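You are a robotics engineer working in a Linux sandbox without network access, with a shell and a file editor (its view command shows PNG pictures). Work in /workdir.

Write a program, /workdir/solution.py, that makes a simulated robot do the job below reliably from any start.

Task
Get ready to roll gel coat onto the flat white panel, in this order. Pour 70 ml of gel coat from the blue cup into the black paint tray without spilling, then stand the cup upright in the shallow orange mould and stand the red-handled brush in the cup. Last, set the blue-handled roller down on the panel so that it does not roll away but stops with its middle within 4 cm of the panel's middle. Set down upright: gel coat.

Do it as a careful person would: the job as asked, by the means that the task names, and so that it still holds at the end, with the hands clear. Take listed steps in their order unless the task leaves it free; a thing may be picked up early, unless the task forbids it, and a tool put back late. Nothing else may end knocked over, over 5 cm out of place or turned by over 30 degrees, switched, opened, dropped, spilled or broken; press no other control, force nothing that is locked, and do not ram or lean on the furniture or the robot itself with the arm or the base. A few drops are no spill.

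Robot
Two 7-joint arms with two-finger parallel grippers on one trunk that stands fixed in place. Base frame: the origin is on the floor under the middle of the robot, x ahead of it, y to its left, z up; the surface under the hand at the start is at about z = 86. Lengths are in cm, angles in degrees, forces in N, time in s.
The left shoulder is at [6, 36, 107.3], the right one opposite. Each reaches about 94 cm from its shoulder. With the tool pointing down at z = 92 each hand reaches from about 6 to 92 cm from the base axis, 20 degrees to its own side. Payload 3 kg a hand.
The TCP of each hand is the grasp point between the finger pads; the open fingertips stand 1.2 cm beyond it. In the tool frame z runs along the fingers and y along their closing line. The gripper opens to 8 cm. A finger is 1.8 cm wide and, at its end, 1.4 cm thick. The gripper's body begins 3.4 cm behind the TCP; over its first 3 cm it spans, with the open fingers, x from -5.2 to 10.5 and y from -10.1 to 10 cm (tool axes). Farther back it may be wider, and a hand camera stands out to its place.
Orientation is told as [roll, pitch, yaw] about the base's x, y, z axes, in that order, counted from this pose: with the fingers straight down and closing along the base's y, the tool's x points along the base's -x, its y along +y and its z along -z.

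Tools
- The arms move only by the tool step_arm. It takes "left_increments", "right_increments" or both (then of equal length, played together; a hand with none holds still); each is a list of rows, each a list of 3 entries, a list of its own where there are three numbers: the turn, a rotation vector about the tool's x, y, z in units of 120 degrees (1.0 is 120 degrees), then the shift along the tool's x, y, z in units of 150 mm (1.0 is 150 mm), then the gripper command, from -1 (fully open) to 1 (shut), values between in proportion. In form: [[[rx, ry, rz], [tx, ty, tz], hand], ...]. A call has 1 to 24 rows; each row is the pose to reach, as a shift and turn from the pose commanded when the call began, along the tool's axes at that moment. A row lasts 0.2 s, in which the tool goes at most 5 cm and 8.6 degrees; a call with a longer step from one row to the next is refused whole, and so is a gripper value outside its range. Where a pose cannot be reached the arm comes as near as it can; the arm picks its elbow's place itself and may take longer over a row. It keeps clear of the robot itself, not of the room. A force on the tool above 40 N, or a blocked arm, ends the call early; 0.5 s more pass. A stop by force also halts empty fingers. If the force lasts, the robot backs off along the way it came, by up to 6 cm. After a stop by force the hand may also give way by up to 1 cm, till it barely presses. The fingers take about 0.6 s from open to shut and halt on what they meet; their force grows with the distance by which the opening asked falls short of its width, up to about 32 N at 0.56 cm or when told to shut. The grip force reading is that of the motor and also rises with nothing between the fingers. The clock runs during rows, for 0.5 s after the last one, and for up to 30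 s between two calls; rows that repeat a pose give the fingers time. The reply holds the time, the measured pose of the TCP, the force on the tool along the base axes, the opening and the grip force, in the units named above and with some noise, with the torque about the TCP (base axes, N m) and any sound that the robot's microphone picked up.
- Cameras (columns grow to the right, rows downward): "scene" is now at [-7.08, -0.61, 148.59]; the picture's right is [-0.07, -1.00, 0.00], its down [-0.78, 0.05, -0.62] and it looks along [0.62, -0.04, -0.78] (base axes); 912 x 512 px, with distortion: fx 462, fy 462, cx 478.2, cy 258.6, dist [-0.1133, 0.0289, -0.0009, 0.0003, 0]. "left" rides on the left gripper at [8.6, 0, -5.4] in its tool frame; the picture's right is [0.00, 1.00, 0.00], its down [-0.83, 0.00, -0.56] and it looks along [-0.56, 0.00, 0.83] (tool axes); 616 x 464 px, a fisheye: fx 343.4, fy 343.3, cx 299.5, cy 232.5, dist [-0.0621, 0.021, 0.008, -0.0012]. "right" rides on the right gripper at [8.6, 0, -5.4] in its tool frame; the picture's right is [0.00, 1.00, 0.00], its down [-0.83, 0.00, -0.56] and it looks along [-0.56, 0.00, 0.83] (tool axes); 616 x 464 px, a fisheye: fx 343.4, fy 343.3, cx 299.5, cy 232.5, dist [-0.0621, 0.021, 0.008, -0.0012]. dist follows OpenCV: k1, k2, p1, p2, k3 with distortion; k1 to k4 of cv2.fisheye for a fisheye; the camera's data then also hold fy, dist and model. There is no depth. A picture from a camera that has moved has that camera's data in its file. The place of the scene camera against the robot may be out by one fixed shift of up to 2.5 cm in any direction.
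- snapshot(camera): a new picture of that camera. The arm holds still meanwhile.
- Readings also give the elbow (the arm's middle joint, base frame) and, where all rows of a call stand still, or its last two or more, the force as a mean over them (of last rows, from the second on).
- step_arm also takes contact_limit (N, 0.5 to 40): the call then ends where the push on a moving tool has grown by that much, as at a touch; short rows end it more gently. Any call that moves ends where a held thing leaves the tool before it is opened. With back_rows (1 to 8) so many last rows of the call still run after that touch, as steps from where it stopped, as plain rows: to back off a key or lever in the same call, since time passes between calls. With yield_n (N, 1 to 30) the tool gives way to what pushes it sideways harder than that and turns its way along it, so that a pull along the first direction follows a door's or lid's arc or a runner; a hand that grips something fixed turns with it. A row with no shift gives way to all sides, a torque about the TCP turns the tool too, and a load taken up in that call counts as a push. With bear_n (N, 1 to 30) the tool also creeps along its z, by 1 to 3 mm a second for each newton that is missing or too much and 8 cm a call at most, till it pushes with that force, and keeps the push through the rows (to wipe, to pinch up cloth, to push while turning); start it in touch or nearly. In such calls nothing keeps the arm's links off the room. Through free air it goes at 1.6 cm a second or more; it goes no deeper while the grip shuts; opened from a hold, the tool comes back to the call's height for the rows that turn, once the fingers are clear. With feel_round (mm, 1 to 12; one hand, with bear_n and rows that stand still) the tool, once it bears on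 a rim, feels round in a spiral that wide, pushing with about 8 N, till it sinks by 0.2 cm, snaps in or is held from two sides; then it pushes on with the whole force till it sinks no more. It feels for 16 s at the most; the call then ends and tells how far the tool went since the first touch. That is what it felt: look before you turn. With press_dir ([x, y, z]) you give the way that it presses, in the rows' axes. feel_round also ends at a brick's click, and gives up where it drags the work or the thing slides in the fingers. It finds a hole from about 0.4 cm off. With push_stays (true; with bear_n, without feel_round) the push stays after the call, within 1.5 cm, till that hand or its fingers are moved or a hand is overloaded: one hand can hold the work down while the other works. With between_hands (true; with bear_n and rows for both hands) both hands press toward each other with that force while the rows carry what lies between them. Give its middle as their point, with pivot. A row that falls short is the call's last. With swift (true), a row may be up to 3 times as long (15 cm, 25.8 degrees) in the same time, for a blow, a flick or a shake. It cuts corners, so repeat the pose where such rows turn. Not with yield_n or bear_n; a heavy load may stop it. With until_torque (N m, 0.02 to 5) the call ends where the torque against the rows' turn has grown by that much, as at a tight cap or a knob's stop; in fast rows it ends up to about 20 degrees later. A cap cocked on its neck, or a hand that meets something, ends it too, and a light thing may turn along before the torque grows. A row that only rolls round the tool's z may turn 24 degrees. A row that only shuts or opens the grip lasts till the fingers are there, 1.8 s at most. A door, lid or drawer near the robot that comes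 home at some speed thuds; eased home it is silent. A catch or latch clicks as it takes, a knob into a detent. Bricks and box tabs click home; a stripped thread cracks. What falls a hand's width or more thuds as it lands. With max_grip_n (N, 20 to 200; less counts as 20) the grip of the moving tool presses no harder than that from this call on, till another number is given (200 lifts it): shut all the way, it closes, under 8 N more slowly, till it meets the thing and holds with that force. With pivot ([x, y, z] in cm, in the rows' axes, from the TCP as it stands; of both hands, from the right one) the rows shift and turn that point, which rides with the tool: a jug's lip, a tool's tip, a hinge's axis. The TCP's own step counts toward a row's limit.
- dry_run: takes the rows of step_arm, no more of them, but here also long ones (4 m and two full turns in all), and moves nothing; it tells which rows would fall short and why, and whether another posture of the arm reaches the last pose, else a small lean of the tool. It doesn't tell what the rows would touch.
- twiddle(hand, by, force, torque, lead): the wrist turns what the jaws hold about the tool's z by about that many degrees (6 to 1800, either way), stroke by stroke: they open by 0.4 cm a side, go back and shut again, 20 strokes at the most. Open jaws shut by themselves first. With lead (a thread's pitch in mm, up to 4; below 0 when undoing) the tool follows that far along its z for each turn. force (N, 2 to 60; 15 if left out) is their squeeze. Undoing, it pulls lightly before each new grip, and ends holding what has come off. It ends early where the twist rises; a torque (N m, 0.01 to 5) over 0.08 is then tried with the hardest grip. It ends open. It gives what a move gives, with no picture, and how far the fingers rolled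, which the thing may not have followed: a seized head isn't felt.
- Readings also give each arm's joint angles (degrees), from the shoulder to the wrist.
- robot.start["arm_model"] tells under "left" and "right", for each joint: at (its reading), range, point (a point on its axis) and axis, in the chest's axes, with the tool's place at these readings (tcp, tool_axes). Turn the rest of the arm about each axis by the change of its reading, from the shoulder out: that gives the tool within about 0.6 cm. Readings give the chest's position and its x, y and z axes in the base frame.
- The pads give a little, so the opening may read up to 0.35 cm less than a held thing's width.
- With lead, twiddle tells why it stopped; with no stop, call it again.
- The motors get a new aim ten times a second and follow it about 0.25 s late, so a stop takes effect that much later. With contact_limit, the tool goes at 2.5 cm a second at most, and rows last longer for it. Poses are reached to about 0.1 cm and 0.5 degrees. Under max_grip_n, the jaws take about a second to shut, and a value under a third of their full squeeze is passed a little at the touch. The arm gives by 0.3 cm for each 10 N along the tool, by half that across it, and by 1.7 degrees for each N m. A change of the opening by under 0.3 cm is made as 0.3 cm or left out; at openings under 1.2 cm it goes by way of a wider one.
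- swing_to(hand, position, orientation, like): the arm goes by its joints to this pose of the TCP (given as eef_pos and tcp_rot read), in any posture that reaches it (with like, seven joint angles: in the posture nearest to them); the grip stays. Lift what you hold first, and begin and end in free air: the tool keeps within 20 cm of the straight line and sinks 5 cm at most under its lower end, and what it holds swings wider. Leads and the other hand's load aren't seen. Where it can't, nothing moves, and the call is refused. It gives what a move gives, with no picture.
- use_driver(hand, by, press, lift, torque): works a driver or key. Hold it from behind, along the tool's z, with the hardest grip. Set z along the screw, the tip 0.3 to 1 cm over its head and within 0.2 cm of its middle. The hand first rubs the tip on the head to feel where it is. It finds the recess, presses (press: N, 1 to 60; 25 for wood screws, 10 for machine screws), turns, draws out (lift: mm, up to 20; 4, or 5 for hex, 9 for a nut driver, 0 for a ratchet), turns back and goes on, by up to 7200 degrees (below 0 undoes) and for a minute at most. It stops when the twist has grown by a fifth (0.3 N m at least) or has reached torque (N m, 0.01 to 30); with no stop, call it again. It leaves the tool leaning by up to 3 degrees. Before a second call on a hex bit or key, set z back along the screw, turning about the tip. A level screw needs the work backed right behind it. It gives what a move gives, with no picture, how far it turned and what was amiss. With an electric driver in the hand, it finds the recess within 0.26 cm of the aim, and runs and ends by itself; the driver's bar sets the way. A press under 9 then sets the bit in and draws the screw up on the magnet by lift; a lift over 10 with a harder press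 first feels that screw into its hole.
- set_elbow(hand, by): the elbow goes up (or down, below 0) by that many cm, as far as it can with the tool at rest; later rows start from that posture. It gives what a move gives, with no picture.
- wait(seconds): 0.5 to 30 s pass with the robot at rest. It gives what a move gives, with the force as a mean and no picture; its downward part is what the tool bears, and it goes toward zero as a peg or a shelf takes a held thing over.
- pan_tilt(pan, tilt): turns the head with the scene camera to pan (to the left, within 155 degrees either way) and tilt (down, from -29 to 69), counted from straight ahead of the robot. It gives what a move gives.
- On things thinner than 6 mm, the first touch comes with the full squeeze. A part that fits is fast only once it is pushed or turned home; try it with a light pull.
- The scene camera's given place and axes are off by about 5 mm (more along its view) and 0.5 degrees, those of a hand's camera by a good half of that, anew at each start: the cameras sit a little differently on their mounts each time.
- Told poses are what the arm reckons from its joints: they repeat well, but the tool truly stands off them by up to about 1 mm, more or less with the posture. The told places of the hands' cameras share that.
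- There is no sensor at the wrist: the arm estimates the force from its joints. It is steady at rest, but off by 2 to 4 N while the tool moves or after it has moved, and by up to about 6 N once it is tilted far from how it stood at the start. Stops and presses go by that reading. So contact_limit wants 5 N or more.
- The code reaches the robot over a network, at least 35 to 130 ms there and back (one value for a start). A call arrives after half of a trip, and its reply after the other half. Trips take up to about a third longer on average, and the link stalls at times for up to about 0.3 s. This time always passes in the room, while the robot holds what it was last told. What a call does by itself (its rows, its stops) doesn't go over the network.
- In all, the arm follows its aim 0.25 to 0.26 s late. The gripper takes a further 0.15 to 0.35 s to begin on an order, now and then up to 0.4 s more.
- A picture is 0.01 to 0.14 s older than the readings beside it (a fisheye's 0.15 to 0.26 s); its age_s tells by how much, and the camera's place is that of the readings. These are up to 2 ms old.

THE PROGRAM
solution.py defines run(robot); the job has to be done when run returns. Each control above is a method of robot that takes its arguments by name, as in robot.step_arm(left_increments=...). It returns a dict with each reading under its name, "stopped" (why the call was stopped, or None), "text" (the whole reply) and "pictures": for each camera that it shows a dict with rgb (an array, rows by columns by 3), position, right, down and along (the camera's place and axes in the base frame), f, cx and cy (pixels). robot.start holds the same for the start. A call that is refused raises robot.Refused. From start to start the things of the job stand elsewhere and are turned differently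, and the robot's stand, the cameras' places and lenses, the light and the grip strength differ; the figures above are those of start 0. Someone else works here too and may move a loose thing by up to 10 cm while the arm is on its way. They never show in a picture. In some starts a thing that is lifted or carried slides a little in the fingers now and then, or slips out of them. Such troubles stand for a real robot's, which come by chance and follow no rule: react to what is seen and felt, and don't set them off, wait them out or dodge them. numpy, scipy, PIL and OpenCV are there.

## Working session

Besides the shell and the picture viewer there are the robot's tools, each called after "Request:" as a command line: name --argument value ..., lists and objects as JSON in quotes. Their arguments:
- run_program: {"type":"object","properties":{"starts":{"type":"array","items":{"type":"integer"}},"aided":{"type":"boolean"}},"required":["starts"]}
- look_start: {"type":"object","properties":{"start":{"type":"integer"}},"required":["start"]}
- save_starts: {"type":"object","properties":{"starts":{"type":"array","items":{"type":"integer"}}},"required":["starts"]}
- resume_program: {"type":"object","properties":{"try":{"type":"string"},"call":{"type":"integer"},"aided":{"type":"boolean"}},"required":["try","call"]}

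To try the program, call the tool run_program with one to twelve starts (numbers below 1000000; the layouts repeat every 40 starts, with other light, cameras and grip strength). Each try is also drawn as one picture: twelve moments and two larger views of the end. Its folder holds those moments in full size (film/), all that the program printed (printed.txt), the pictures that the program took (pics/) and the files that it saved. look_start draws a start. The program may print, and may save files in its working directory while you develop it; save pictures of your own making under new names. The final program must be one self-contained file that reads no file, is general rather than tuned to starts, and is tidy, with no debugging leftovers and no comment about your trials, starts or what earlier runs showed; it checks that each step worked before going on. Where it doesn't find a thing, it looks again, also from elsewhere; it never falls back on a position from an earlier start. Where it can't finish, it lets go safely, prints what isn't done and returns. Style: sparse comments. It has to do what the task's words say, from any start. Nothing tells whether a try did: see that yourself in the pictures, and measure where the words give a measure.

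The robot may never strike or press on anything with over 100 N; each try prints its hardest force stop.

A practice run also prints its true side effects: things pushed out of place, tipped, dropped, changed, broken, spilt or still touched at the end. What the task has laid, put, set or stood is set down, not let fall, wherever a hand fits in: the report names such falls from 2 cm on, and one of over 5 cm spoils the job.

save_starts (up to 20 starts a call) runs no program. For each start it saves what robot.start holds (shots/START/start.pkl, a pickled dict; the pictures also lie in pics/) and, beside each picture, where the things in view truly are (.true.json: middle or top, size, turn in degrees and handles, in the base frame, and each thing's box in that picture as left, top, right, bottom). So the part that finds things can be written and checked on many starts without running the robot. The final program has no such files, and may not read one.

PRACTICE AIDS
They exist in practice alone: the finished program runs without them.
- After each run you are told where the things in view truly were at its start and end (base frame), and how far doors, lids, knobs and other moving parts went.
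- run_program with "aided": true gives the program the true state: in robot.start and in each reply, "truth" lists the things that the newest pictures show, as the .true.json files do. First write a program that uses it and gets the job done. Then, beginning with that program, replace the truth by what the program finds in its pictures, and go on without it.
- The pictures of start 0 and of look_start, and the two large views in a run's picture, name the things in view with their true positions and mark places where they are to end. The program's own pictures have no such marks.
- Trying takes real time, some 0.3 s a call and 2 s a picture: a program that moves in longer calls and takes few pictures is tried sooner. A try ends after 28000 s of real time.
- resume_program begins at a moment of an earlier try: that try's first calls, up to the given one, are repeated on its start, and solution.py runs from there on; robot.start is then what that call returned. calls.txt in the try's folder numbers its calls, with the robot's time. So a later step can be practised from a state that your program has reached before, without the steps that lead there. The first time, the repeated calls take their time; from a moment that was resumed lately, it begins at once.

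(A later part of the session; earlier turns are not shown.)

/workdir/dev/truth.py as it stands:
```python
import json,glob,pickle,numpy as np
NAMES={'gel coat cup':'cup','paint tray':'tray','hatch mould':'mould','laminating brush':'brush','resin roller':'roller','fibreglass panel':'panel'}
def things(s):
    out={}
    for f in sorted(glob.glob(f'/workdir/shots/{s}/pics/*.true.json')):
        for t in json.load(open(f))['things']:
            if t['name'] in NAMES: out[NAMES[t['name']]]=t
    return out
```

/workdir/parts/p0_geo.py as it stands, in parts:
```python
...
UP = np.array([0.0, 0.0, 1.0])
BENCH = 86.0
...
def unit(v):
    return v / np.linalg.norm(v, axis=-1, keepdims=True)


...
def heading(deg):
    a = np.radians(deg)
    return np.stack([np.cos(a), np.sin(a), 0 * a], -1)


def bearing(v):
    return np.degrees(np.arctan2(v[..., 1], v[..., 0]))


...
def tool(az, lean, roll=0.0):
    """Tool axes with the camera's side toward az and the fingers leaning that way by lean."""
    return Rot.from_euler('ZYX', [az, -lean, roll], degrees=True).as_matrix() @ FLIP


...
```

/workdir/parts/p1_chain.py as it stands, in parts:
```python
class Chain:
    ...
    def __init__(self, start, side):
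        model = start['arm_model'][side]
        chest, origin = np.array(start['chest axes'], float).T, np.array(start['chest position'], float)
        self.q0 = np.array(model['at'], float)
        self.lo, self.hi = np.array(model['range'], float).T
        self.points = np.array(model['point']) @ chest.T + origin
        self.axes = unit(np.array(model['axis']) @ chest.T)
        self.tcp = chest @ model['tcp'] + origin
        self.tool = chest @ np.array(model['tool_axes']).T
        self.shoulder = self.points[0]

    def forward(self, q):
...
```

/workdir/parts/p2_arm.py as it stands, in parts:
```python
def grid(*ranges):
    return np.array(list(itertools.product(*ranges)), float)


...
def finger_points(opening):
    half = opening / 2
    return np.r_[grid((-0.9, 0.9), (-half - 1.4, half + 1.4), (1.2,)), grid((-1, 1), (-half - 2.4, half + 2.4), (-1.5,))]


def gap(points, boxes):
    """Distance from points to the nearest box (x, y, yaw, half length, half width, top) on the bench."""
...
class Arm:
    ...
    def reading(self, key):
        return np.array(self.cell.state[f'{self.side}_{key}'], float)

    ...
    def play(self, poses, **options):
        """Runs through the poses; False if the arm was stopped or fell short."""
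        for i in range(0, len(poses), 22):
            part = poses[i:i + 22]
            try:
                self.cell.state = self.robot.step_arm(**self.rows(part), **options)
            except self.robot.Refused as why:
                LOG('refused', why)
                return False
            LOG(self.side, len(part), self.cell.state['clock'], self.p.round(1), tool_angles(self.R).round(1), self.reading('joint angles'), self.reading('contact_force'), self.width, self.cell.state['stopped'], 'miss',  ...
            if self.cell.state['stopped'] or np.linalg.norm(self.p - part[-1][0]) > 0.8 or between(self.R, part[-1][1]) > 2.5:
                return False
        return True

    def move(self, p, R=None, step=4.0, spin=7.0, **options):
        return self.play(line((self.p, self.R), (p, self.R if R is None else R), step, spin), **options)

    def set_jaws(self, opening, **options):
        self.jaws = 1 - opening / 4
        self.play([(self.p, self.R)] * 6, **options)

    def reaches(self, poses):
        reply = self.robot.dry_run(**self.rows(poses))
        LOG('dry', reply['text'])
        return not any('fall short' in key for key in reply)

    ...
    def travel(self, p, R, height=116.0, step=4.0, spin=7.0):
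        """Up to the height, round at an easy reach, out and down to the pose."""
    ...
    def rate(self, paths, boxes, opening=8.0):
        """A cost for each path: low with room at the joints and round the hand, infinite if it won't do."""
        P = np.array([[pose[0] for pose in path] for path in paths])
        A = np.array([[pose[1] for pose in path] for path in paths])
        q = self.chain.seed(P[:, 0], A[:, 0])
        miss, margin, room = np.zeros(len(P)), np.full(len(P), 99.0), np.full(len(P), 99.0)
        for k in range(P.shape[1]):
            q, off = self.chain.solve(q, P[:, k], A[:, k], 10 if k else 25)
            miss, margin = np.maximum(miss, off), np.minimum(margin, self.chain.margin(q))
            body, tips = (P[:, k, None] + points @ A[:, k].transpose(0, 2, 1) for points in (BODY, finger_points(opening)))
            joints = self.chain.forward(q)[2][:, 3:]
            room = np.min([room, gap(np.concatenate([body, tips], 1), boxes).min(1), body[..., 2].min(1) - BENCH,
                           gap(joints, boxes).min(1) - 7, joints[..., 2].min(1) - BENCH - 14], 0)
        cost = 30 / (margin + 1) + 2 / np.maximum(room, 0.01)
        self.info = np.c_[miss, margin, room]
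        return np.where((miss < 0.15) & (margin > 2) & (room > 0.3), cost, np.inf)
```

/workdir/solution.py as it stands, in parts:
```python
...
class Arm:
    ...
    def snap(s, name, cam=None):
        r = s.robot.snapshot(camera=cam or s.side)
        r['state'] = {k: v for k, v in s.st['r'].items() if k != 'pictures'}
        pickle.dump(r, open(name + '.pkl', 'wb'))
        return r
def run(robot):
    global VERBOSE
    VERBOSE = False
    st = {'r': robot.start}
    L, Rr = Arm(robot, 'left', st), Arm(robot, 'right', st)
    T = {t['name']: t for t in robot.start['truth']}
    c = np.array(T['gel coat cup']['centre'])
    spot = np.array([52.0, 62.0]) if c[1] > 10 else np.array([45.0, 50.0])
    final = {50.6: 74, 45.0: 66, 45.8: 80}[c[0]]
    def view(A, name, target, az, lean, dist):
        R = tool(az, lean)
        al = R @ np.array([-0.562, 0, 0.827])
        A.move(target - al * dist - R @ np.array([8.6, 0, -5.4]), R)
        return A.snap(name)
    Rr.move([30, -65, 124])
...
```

```bash
cd /workdir; python - <<'E'
import re
s=open('parts/p2_arm.py').read()
s=s.replace("joints = self.chain.forward(q)[2][:, 3:]","joints = self.chain.forward(q)[2][:, 3:5]").replace("joints[..., 2].min(1) - BENCH - 14","joints[..., 2].min(1) - BENCH - 9")
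open('parts/p2_arm.py','w').write(s)
E
python dev/t_plan.py
cat > parts/p3_cam.py <<'E'


class Picture:
    def __init__(self, data):
        self.rgb = np.ascontiguousarray(data['rgb'])
        self.p = np.array(data['position'], float)
        u, _, vt = np.linalg.svd(np.array([data['right'], data['down'], data['along']], float).T)
        self.R = u @ vt
        self.f = np.array([data['f'], data.get('fy', data['f'])], float)
        self.c = np.array([data['cx'], data['cy']], float)
        self.k = np.array(data['dist'], float)
        self.fisheye = data['model'] == 'fisheye'

    def remounted(self, mount):
        other = copy.copy(self)
        other.p, other.R = self.p + self.R @ mount[:3], self.R @ Rot.from_rotvec(mount[3:], degrees=True).as_matrix()
        return other

    def project(self, points):
        q, k = (points - self.p) @ self.R, self.k
        if self.fisheye:
            r = np.hypot(q[..., 0], q[..., 1]) + 1e-9
            t = np.minimum(np.arctan2(r, q[..., 2]), 1.5)
            uv = q[..., :2] * (t * np.polyval(np.r_[k[::-1], 1], t * t) / r)[..., None]
        else:
            x, y = np.moveaxis(np.clip(q[..., :2] / np.maximum(q[..., 2:], 1e-3), -1.8, 1.8), -1, 0)
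            r2 = x * x + y * y
            g = 1 + r2 * (k[0] + r2 * (k[1] + r2 * k[4]))
            uv = np.stack([x * g + 2 * k[2] * x * y + k[3] * (r2 + 2 * x * x),
                           y * g + 2 * k[3] * x * y + k[2] * (r2 + 2 * y * y)], -1)
        return uv * self.f + self.c

    def on_plane(self, uv, z):
        K = np.array([[self.f[0], 0, self.c[0]], [0, self.f[1], self.c[1]], [0, 0, 1]])
        undistort = cv2.fisheye.undistortPoints if self.fisheye else cv2.undistortPoints
        n = undistort(np.asarray(uv, float).reshape(-1, 1, 2), K, self.k).reshape(-1, 2)
        d = np.c_[n, np.ones(len(n))] @ self.R.T
        return self.p + d * ((z - self.p[2]) / d[:, 2:])
E
cat > dev/aided.py <<'E'

import pickle
QUIET = False
def LOG(*a):
    if not QUIET: print(*a)
np.set_printoptions(suppress=True, linewidth=220)
NAMES={'gel coat cup':'cup','paint tray':'tray','hatch mould':'mould','laminating brush':'brush','resin roller':'roller','fibreglass panel':'panel'}
SIZES={'cup': (3.7,3.7,10), 'tray': (17,14,6.5), 'mould': (13.8,10.8,2.6), 'brush': (11,2.6,1.7), 'roller': (13,5.8,2.5), 'panel': (7.5,10,1.2)}
LENS = np.array([8.6, 0, -5.4]); SIGHT = unit(np.array([-0.46, 0, 0.89]))

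class Cell:
    def __init__(self, robot):
        self.robot, self.state = robot, robot.start
        self.left, self.right = Arm(self, 'left'), Arm(self, 'right')
        self.things = {}; self.n = 0
        self.take(robot.start['truth'])
    def take(self, truth):
        for t in truth:
            if t['name'] in NAMES:
                n = NAMES[t['name']]; new = np.array([*t['centre'][:2], t['foot_top_z'][0], t['yaw']])
                if n in self.things and np.linalg.norm(new[:2] - self.things[n][:2]) > 0.5: print('   MOVED', n, self.things[n], new, t['tilt'], self.state['clock'])
                self.things[n] = new
    def snap(self, cam, tag):
        r = self.robot.snapshot(camera=cam); r['state'] = {k: v for k, v in self.state.items() if k not in ('pictures', 'arm_model')}
        pickle.dump(r, open(f'{self.n:02d}_{tag}.pkl', 'wb')); self.n += 1
        self.take(r['truth']); LOG('snap', tag)
    def boxes(self, *skip):
        return [(t[0], t[1], t[3], *SIZES[n][:2], t[2] + SIZES[n][2]) for n, t in self.things.items() if n not in skip]
    def park(self, arm):
        arm.travel(np.array([32, np.sign(arm.chain.shoulder[1]) * 68, 126.0]), tool(180 + np.sign(arm.chain.shoulder[1]) * 30, 0))
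    def view(self, arm, target, distance, tag, delta=180, lean=27):
        rho = bearing(target - arm.chain.shoulder)
        options = grid(np.arange(-10, 290, 15), (-20, -5, 10, 20, 27, 35))
        poses = [(target - R @ (distance * SIGHT + LENS), R) for R in (tool(rho + d, l) for d, l in options)]
        cost = arm.rate([[pose] for pose in poses], self.boxes()) + abs(options - [delta, lean]) @ [0.01, 0.08]
        ok = arm.travel(*poses[cost.argmin()], height=108)
        self.snap(arm.side, tag)
        return ok

def cup_frame(az):
    return -1.4 * UP - 0.17 * heading(az), tool(az, 35)

def cup_job(cell):
    arm = cell.left
    c = cell.things['cup'][:3] + 3 * UP
    side = np.cross(UP, unit((c - arm.chain.shoulder) * [1, 1, 0]))
    cell.view(arm, c + 9 * side, 36, 'cal0', 230, 20)
    cell.view(arm, c - 5 * side, 34, 'cal1', 160, 0)
    cell.view(arm, c + 3 * side, 25, 'cal2', 70, 30)
    cell.view(arm, cell.things['mould'][:3] + 2 * UP, 34, 'mould', 120)
    cell.view(arm, cell.things['tray'][:3] + 6 * UP, 36, 'tray', 120)
    for attempt in range(4):
        rim = cell.things['cup'][:3] + 10 * UP
        deltas = np.arange(-10, 290, 10.0); azs = bearing(rim - arm.chain.shoulder) + deltas
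        paths = [[(rim + cup_frame(a)[0] + d, cup_frame(a)[1]) for d in (-5 * heading(a) + 4 * UP, -5 * heading(a), 0 * UP, 10 * UP)] for a in azs]
        k = (arm.rate(paths, cell.boxes('cup')) + 0.01 * abs(deltas - 90)).argmin(); path = paths[k]; az = azs[k]
        print('cup grasp', deltas[k], arm.info[k].round(1))
        arm.travel(*path[0], height=108); cell.snap('left', 'cup_pre')
        if np.linalg.norm(cell.things['cup'][:2] - rim[:2]) < 0.3: break
    arm.reaches(path[1:])
    arm.move(*path[1], step=2); arm.move(*path[2], step=1); cell.snap('left', 'cup_at')
    arm.set_jaws(0, max_grip_n=30); cell.snap('left', 'cup_grip')
    rim_t, axis_t = arm.R.T @ (rim - arm.p), arm.R.T @ UP
    arm.move(*path[3], step=1.2); cell.snap('left', 'cup_lift')
    lip_t = rim_t + 3.6 * np.cross(axis_t, [0, -1, 0]) * np.sign(np.cross(axis_t, [0, -1, 0])[0])
    def pour_pose(spot, az, tilt):
        R = tool(az, 35 - tilt)
        return np.r_[spot[:2], max(94.3 + 10 * np.cos(np.radians(tilt)), 97.5)] - R @ lip_t, R
    for attempt in range(4):
        tray = cell.things['tray'].copy(); well = tray[:3] - 9.7 * heading(tray[3])
        options = grid((-6, -3, 0, 3, 6), np.arange(-10, 290, 15))
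        spots = well + options[:, :1] * heading(tray[3] + 90); azs = bearing(spots - arm.chain.shoulder) + options[:, 1]
        paths = [[pour_pose(s, a, t) for t in (0, 30, 60, 88)] for s, a in zip(spots, azs)]
        foot = gap((spots - 9 * heading(azs)) * [1, 1, 0], [(*tray[[0, 1, 3]], 14, 11, 99)])
        k = (arm.rate(paths, cell.boxes('cup')) + 0.005 * abs(options[:, 1] - 90) + 0.15 * abs(options[:, 0]) + 0.3 * np.maximum(foot, 0)).argmin()
        print('pour', options[k], arm.info[k].round(1), foot[k].round(1))
        spot, az = spots[k], azs[k]
        arm.travel(*paths[k][0], height=104.6, step=2.0, spin=5); cell.snap('left', 'over_tray'); cell.snap('scene', 's_over_tray')
        if np.linalg.norm(cell.things['tray'][:2] - tray[:2]) < 0.5: break
    arm.reaches(paths[k][1:])
    for top in (66, 71):
        arm.play([pour_pose(spot, az, t) for t in np.r_[np.arange(4, 48, 4), np.linspace(48, top, 12)]])
        cell.state = cell.robot.wait(seconds=8); cell.snap('left', f'pour{top}')
        arm.play([pour_pose(spot, az, t) for t in np.linspace(top, 0, 20)[1:]])
        cell.state = cell.robot.wait(seconds=1.5); cell.snap('left', f'after{top}')
    for attempt in range(4):
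        mould = cell.things['mould'].copy(); rim = np.r_[mould[:2], 96.6]
        deltas = np.arange(-10, 290, 10.0); azs = bearing(rim - arm.chain.shoulder) + deltas
        paths = [[(rim + cup_frame(a)[0] + d, cup_frame(a)[1]) for d in (-9 * heading(a) + 14 * UP, 4 * UP, 0 * UP, -5 * heading(a), -5 * heading(a) + 8 * UP)] for a in azs]
        k = (arm.rate(paths, cell.boxes('cup')) + 0.01 * abs(deltas - 90)).argmin(); path = paths[k]
        print('stand', deltas[k], arm.info[k].round(1))
        arm.travel(*path[0], height=104.6, step=2.0, spin=5); cell.snap('left', 'mould_pre')
        arm.move(*path[1], step=1.5); cell.snap('left', 'mould_over')
        if np.linalg.norm(cell.things['mould'][:2] - mould[:2]) < 0.5: break
    arm.move(path[2][0] + 0.8 * UP, step=1); arm.move(path[2][0] - 0.5 * UP, step=0.1, contact_limit=5)
    print('cup down', (arm.p - path[2][0]).round(2), cell.state['stopped']); cell.snap('left', 'cup_down')
    arm.set_jaws(8); arm.move(*path[3], step=1); arm.move(*path[4], step=2); cell.snap('left', 'cup_left')

def flat_grasp(thing, along, across, side, lean, roll, opening):
    R = tool(thing[3] + side, lean, roll)
    p = thing[:3] + along * heading(thing[3]) + across * heading(thing[3] + 90)
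    return p + (0.15 - (finger_points(opening) @ R.T)[:, 2].min()) * UP, R

def pick_flat(cell, arm, name, path, opening):
    arm.move(path[1][0] + 3 * UP, path[1][1], step=2); cell.snap(arm.side, name + '_near')
    arm.move(*path[1], step=0.5, contact_limit=10)
    arm.set_jaws(0, max_grip_n=200); cell.snap(arm.side, name + '_grip')
    print(name, 'width', arm.width, arm.reading('contact_force'))
    ok = arm.move(arm.p + 6 * UP, step=1.0); cell.snap(arm.side, name + '_lift')
    print(name, 'lifted', ok, cell.state['stopped'], arm.width, [(t['centre'], t['tilt'], t['yaw']) for t in cell.state['truth'] if NAMES.get(t['name']) == name])

def brush_job(cell):
    cell.view(cell.left, cell.things['cup'][:3] + 8 * UP, 28, 'cup_in_mould', 120); cell.snap('scene', 's_cup')
    cell.view(cell.left, cell.things['brush'][:3] + UP, 30, 'brush')
    last = cell.left
    for attempt in range(4):
        brush, cup = cell.things['brush'].copy(), cell.things['cup']; best = (np.inf,)
        for arm in (cell.left, cell.right):
            for lean in (20, 25, 30):
                p, R = flat_grasp(brush, -3, 0, 0, lean, 0, 5)
                pick = [(p + 14 * UP, R), (p, R)]
                tip_t = R.T @ (brush[:3] + 0.85 * UP + 11.2 * heading(brush[3]) - p)
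                deltas = np.arange(60, 290, 15.0); azs = bearing(cup[:3] - arm.chain.shoulder) + deltas
                paths = [[(cup[:3] + h * UP - Rk @ tip_t, Rk) for h in (13, 0.5)] for Rk in (tool(a, lean - 90) for a in azs)]
                c0 = arm.rate([pick], cell.boxes('brush'), 5)[0]; i0 = arm.info[0]
                cost = c0 + arm.rate(paths, cell.boxes('brush', 'cup'), 3) + (arm is not cell.left) * 2 + abs(lean - 25) * 0.1
                k = cost.argmin()
                if cost[k] < best[0]: best = cost[k], arm, pick, paths[k], (lean, deltas[k], i0.round(1), arm.info[k].round(1))
        print('brush plan', best[0], best[1].side, best[4])
        _, arm, pick, put, info = best
        if arm is not last: cell.park(last)
        last = arm
        arm.set_jaws(5)
        arm.travel(*pick[0], height=108); cell.snap(arm.side, 'brush_pre')
        if np.linalg.norm(cell.things['brush'][:2] - brush[:2]) < 0.3: break
    arm.reaches(pick[1:])
    pick_flat(cell, arm, 'brush', pick, 5)
    arm.travel(*put[0], height=put[0][0][2], step=3, spin=6); cell.snap(arm.side, 'brush_over'); cell.snap('scene', 's_brush_over')
    print('brush over', [(t['centre'], t['tilt'], t['yaw']) for t in cell.state['truth'] if NAMES.get(t['name']) in ('brush', 'cup')])
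    arm.move(put[0][0] - 7 * UP, step=0.5, contact_limit=6); cell.snap(arm.side, 'brush_in')
    arm.move(put[1][0] - 1.0 * UP, step=0.25, contact_limit=6)
    print('brush down', (arm.p - put[1][0]).round(2), cell.state['stopped']); cell.snap(arm.side, 'brush_down')
    arm.set_jaws(8); cell.snap(arm.side, 'brush_open')
    back = -unit(arm.R[:, 2] * [1, 1, 0])
    arm.move(arm.p + 7 * back + 2 * UP, step=1); cell.snap(arm.side, 'brush_left'); arm.move(arm.p + 18 * UP)
    cell.snap('scene', 's_brush'); cell.park(arm)

def roller_job(cell):
    arm = cell.right
    c = cell.things['roller'][:3] + UP
    side = np.cross(UP, unit((c - arm.chain.shoulder) * [1, 1, 0]))
    cell.view(arm, c + 9 * side, 36, 'rcal0', 230, 20)
    cell.view(arm, c - 5 * side, 34, 'rcal1', 160, 0)
    cell.view(arm, c + 3 * side, 27, 'rcal2', 70, 30)
    cell.view(arm, cell.things['panel'][:3] + UP, 30, 'panel')
    for attempt in range(4):
        roller, panel = cell.things['roller'].copy(), cell.things['panel']
        grasps = grid((-4.5, -7), (0, 180), (0, 15, 30), (0, -10, 10))
        picks = [[(p + 16 * UP, R), (p, R)] for p, R in (flat_grasp(roller, a, -0.45, s, l, r, 4.5) for a, s, l, r in grasps)]
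        c0 = arm.rate(picks, cell.boxes('roller'), 4.5) + abs(grasps - [-4.5, 0, 0, 0]) @ [0.3, 0, 0.03, 0.15]; i0 = arm.info
        lays = [np.r_[panel[:2] - 2.4 * heading(y)[:2], 87.2, y] for y in panel[3] + 90 + np.array([30, -30, 150, -150])]
        puts = [[(p + 6 * UP, R), (p, R)] for a, s, l, r in grasps for p, R in (flat_grasp(t, a, -0.45, s, l, r, 4.5) for t in lays)]
        cost = np.repeat(c0, len(lays)) + arm.rate(puts, cell.boxes('roller', 'panel'), 4.5)
        k = cost.argmin(); pick, put = picks[k // len(lays)], puts[k]
        print('roller plan', cost[k], grasps[k // len(lays)], lays[k % len(lays)].round(1), i0[k // len(lays)].round(1), arm.info[k].round(1))
        arm.set_jaws(4.5)
        arm.travel(*pick[0], height=108); cell.snap(arm.side, 'roller_pre')
        if np.linalg.norm(cell.things['roller'][:2] - roller[:2]) < 0.3: break
    arm.reaches(pick[1:])
    pick_flat(cell, arm, 'roller', pick, 4.5)
    arm.travel(*put[0], height=99, step=3, spin=5); cell.snap(arm.side, 'roller_over'); cell.snap('scene', 's_roller_over')
    print('roller over', [(t['centre'], t['tilt'], t['yaw']) for t in cell.state['truth'] if NAMES.get(t['name']) in ('roller', 'panel')])
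    arm.move(put[1][0] + 1 * UP, step=0.5, contact_limit=6); arm.move(put[1][0] - 0.3 * UP, step=0.1, contact_limit=6)
    print('roller down', (arm.p - put[1][0]).round(2), cell.state['stopped'])
    arm.set_jaws(4.5); arm.move(arm.p + 12 * UP, step=1.5); cell.snap(arm.side, 'roller_left')
    cell.view(arm, cell.things['panel'][:3] + UP, 30, 'panel_end'); cell.park(arm); cell.snap('scene', 's_end')

def run(robot):
    cell = Cell(robot)
    cell.park(cell.right); cell.park(cell.left); cell.snap('scene', 's_parked')
    cup_job(cell); brush_job(cell); roller_job(cell)
E
cat parts/p0_geo.py parts/p1_chain.py parts/p2_arm.py parts/p3_cam.py dev/aided.py > solution.py
```

```text
 0    x        x      0/ 2.4   3/ 1.9  | 34/ 4.9  25/ 4.0  20/ 2.7  34/ 4.9  45/ 4.0  58/ 2.7 
 1    x        x      2/ 3.6   8/ 2.7  |  3/ 4.9   5/ 4.0  10/ 2.7     x        x      9/ 2.7 
 2  8/ 2.9  13/ 2.2  18/ 1.5  24/ 0.9  | 35/ 4.9  38/ 4.0  42/ 2.7     x        x        x    
 3  8/ 4.9   3/ 4.3     x        x     | 34/ 4.9  45/ 4.0  57/ 2.7   9/ 4.9     x     13/ 2.7 
 4  2/ 4.9     x        x        x     | 30/ 2.2  39/ 2.0  49/ 1.6     x      9/ 2.5  14/ 2.7 
 5 10/ 4.6   9/ 3.8  10/ 3.1  11/ 2.4  |    x        x        x     29/ 4.9  37/ 4.0  45/ 2.7 
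 6  0/ 2.3     x        x        x     |    x        x        x        x      3/ 3.0  13/ 2.7 
 7  7/ 4.3  15/ 4.3  16/ 3.6  17/ 2.7  |    x     20/ 4.0  24/ 2.7  18/ 0.3     x        x    
 8    x        x      2/ 3.6   9/ 2.7  |    x        x        x        x      4/ 1.5  14/ 2.2 
 9  7/ 1.6  10/ 1.5  14/ 1.0  19/ 0.2  |  7/ 4.9  13/ 4.0  10/ 2.7  15/ 4.9  23/ 4.0  32/ 2.7 
10 17/ 4.9  24/ 4.3  31/ 3.6  39/ 2.7  | 15/ 4.9  21/ 4.0  27/ 2.7     x        x     16/ 2.7 
11 13/ 4.6  19/ 3.9  25/ 3.2  31/ 2.5  |  9/ 4.9   2/ 4.0     x      7/ 4.9  12/ 4.0  18/ 2.7 
12  3/ 2.3   7/ 1.8  11/ 1.5  15/ 1.4  | 52/ 4.9  54/ 4.0  57/ 2.7     x        x        x    
13  6/ 2.8  11/ 2.1  16/ 1.5  22/ 0.9  | 15/ 1.4  26/ 1.2  37/ 0.9  15/ 1.4   7/ 1.6   1/ 1.8 
14 35/ 4.9  42/ 4.3  50/ 3.6  58/ 2.7  | 29/ 1.4  40/ 1.1  51/ 0.4   8/ 1.4     x     12/ 2.3 
15  7/ 1.4  11/ 1.3  15/ 1.0  20/ 0.5  | 34/ 4.9  47/ 4.0  59/ 2.7     x        x     58/ 2.7 
16 12/ 4.9  14/ 4.3  17/ 3.6  20/ 2.7  | 28/ 4.9  30/ 4.0  33/ 2.7     x     29/ 4.0  33/ 2.7 
17 15/ 4.9  20/ 4.3  26/ 3.6  33/ 2.7  | 15/ 4.9   9/ 4.0   5/ 2.7  15/ 4.9  25/ 4.0  36/ 2.7 
18 19/ 2.3  21/ 2.5  24/ 2.1  28/ 1.6  | 14/ 4.9   6/ 4.0   0/ 2.7  14/ 4.9  25/ 4.0  36/ 2.7 
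19    x        x        x        x     | 14/ 4.9  20/ 4.0  26/ 2.7     x        x     15/ 2.7 
```

Request:
run_program --starts '[2]' --aided true

```text
start 2: the program ran to its end; ended at 222 s after 121 calls; force stops 0; side effects: none; picture: runs/010_start2/film.png
truly, at the start (base frame, cm): gel coat cup middle [32.7, 20.8, 91.0], turned 79.0 degrees; paint tray middle [43.1, -5.5, 89.2], turned -1.0 degrees; mould top [64.5, 27.4, 86.6], turned 177.0 degrees; laminating brush middle [38.2, 36.1, 86.8], turned -133.0 degrees; resin roller middle [53.1, -49.8, 87.2], turned -106.0 degrees; fibreglass panel middle [75.1, -14.8, 86.6], turned 168.0 degrees; hatch mould middle [64.5, 27.4, 87.3], turned 177.0 degrees; mixing cup middle [84.5, 39.0, 91.0], turned -90.0 degrees
truly, at the end (base frame, cm): gel coat cup middle [64.4, 27.5, 91.6], turned 30.0 degrees; paint tray middle [43.1, -5.5, 89.2], turned -1.0 degrees; mould top [64.5, 27.4, 86.6], turned 177.0 degrees; laminating brush middle [64.5, 27.5, 98.0], turned -98.0 degrees; resin roller middle [76.8, -12.9, 88.4], turned -132.0 degrees; fibreglass panel middle [75.1, -14.8, 86.6], turned 168.0 degrees; fume fan vanes middle [98.4, -7.1, 112.5], turned to 0.0 degrees (shut 0.0, open 180.0); fume fan speed dial middle [95.7, -6.3, 90.7], turned to 0.0 degrees (shut 0.0, open 120.0); roller drum middle [68.2, -21.7, 88.4], turned to 33.8 degrees (shut 0.0, open 360.0); fume fan middle [102.5, -8.1, 105.9], turned -105.0 degrees; wax sponge middle [95.0, -26.5, 87.3]; wax tin middle [95.5, 9.0, 87.5], turned -90.0 degrees; vice jaw middle [30.0, 87.0, 93.0], slid to 0.0 (shut 0.0, open 8.0); fume fan plug middle [115.3, -25.0, 98.0], turned -90.0 degrees; fume fan cord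 middle [112.2, -21.6, 88.0]; dial middle [110.0, 11.0, 90.8], turned to 0.0 degrees (shut 0.0, open 355.0)
truly, parts that move: front carton flap turns from 0 (shut) to 190 (open) degrees: 214.2 at the start, 214.2 to 214.2 on the way, 214.2 at the end; roller drum turns from 0 (shut) to 360 (open) degrees: 0.9 at the start, -4 to 33.8 on the way, 33.8 at the end; vice jaw slides from 0 (shut) to 80 (open) mm: 0 at the start, 0 to 0 on the way, 0 at the end; catalyst pump slides from 0 (shut) to 13 (open) mm: -0 at the start, -0 to -0 on the way, -0 at the end; fume fan vanes turns from 0 (shut) to 180 (open) degrees: 0 at the start, 0 to 0 on the way, 0 at the end; fume fan speed dial turns from 0 (shut) to 120 (open) degrees: 0 at the start, 0 to 0 on the way, 0 at the end; resin scale tare button slides from 0 (shut) to 2 (open) mm: -0 at the start, -0 to -0 on the way, -0 at the end; vent cock turns from 0 (shut) to 90 (open) degrees: 0 at the start, 0 to 0 on the way, 0 at the end
1.4 1. ] 4.49 None miss [ 0.03  0.04 -0.02] 0.3
snap roller_near
right 6 198.8 [ 53.9 -45.4  87.3] [-106.1    0.2    0. ] [ -4.5   9.9  -6.4 139.9   1.9  30.3 -86.2] [0.7 1.2 0. ] 4.49 None miss [ 0.   -0.07 -0.01] 0.2
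right 6 201.0 [ 53.9 -45.4  87.4] [-106.1    0.2    0. ] [ -4.4   9.9  -6.4 139.8   1.8  30.3 -86.2] [0.8 1.4 0.3] 2.35 None miss [0.03 0.04 0.02] 0.0
snap roller_grip
roller width 2.35 [0.8 1.4 0.3]
right 6 202.9 [ 53.9 -45.3  93.3] [-106.1    0.3   -0.2] [ -4.3   2.1  -6.7 138.7  -0.1  39.6 -84.7] [ 0.4  0.4 -1.7] 2.35 None miss [-0.07  0.04 -0.04] 0.2
snap roller_lift
roller lifted True None 2.35 [([53.2, -49.7, 92.4], 9, -106.0)]
right 22 208.0 [ 73.9 -11.3  99.1] [-131.4   -0.2   -0.3] [ 19.3  35.6   0.8  78.9  -0.1  65.5 -28.6] [ 0.3  0.1 -0.9] 2.35 None miss [-0.1   0.03  0.12] 0.7
right 4 209.6 [79.5 -9.4 94.5] [-132.4    0.     0.5] [ 19.7  53.3   0.6  55.2  -0.9  71.3 -27.3] [-0.2  0.1 -1.3] 2.35 None miss [ 0.11 -0.07 -0.01] 0.6
   MOVED roller [  53.2  -49.7   89.1 -106. ] [  77.   -12.9   89.  -132. ] 14 209.6
snap roller_over
snap s_roller_over
roller over [([77.0, -12.9, 93.2], 14, -132.0), ([75.1, -14.8, 86.6], 0, 168.0)]
right 10 212.3 [79.3 -9.4 89.5] [-132.3    0.1    0.5] [ 19.7  55.5   0.7  58.7  -1.1  65.6 -27.2] [-0.1  0.4  1.2] 2.31 None miss [-0.09 -0.02 -0.02] 0.1
right 13 215.9 [79.4 -9.3 88.7] [-132.3   -0.2    0.6] [ 19.6  56.1   0.7  58.8  -1.1  64.6 -27.2] [1.1 0.8 1.5] 2.31 stopped in row 13 (right hand): the force on the tool changed by as much as was asked; the commanded pose now lies on the row's line, as far along as the tool got miss [-0.01  0.05  0.47] 0.3
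roller down [-0.01  0.05  0.17] stopped in row 13 (right hand): the force on the tool changed by as much as was asked; the commanded pose now lies on the row's line, as far along as the tool got
right 6 218.1 [79.4 -9.3 88.7] [-132.3    0.2    0.2] [ 19.6  56.7   0.8  57.7  -1.   65.7 -27.3] [-0.2  0.6  1.1] 4.52 None miss [0.02 0.   0.  ] 0.6
right 8 220.2 [ 79.3  -9.3 100.6] [-132.3    0.2    0.2] [ 19.5  52.1   1.1  48.5  -1.2  79.5 -27.3] [0.2 1.  1. ] 4.52 None miss [-0.06 -0.01 -0.13] 0.0
snap roller_left
right 22 221.4 [ 79.2  -9.4 106.8] [-132.3   -0.1    0.3] [ 19.9  59.1   0.6  26.6  -0.8  94.  -27.5] [ 0.1  0.4 -0.6] 4.52 None miss [17.34 11.25 -1.37] 78.9
snap panel_end
right 22 222.3 [ 79.2  -9.4 107.1] [-132.3   -0.1    0.3] [ 19.9  59.9   0.7  24.8  -0.9  95.  -27.5] [ 0.6 -0.2  0.7] 4.52 None miss [ 29.72  53.57 -16.18] 56.8
snap s_end
```

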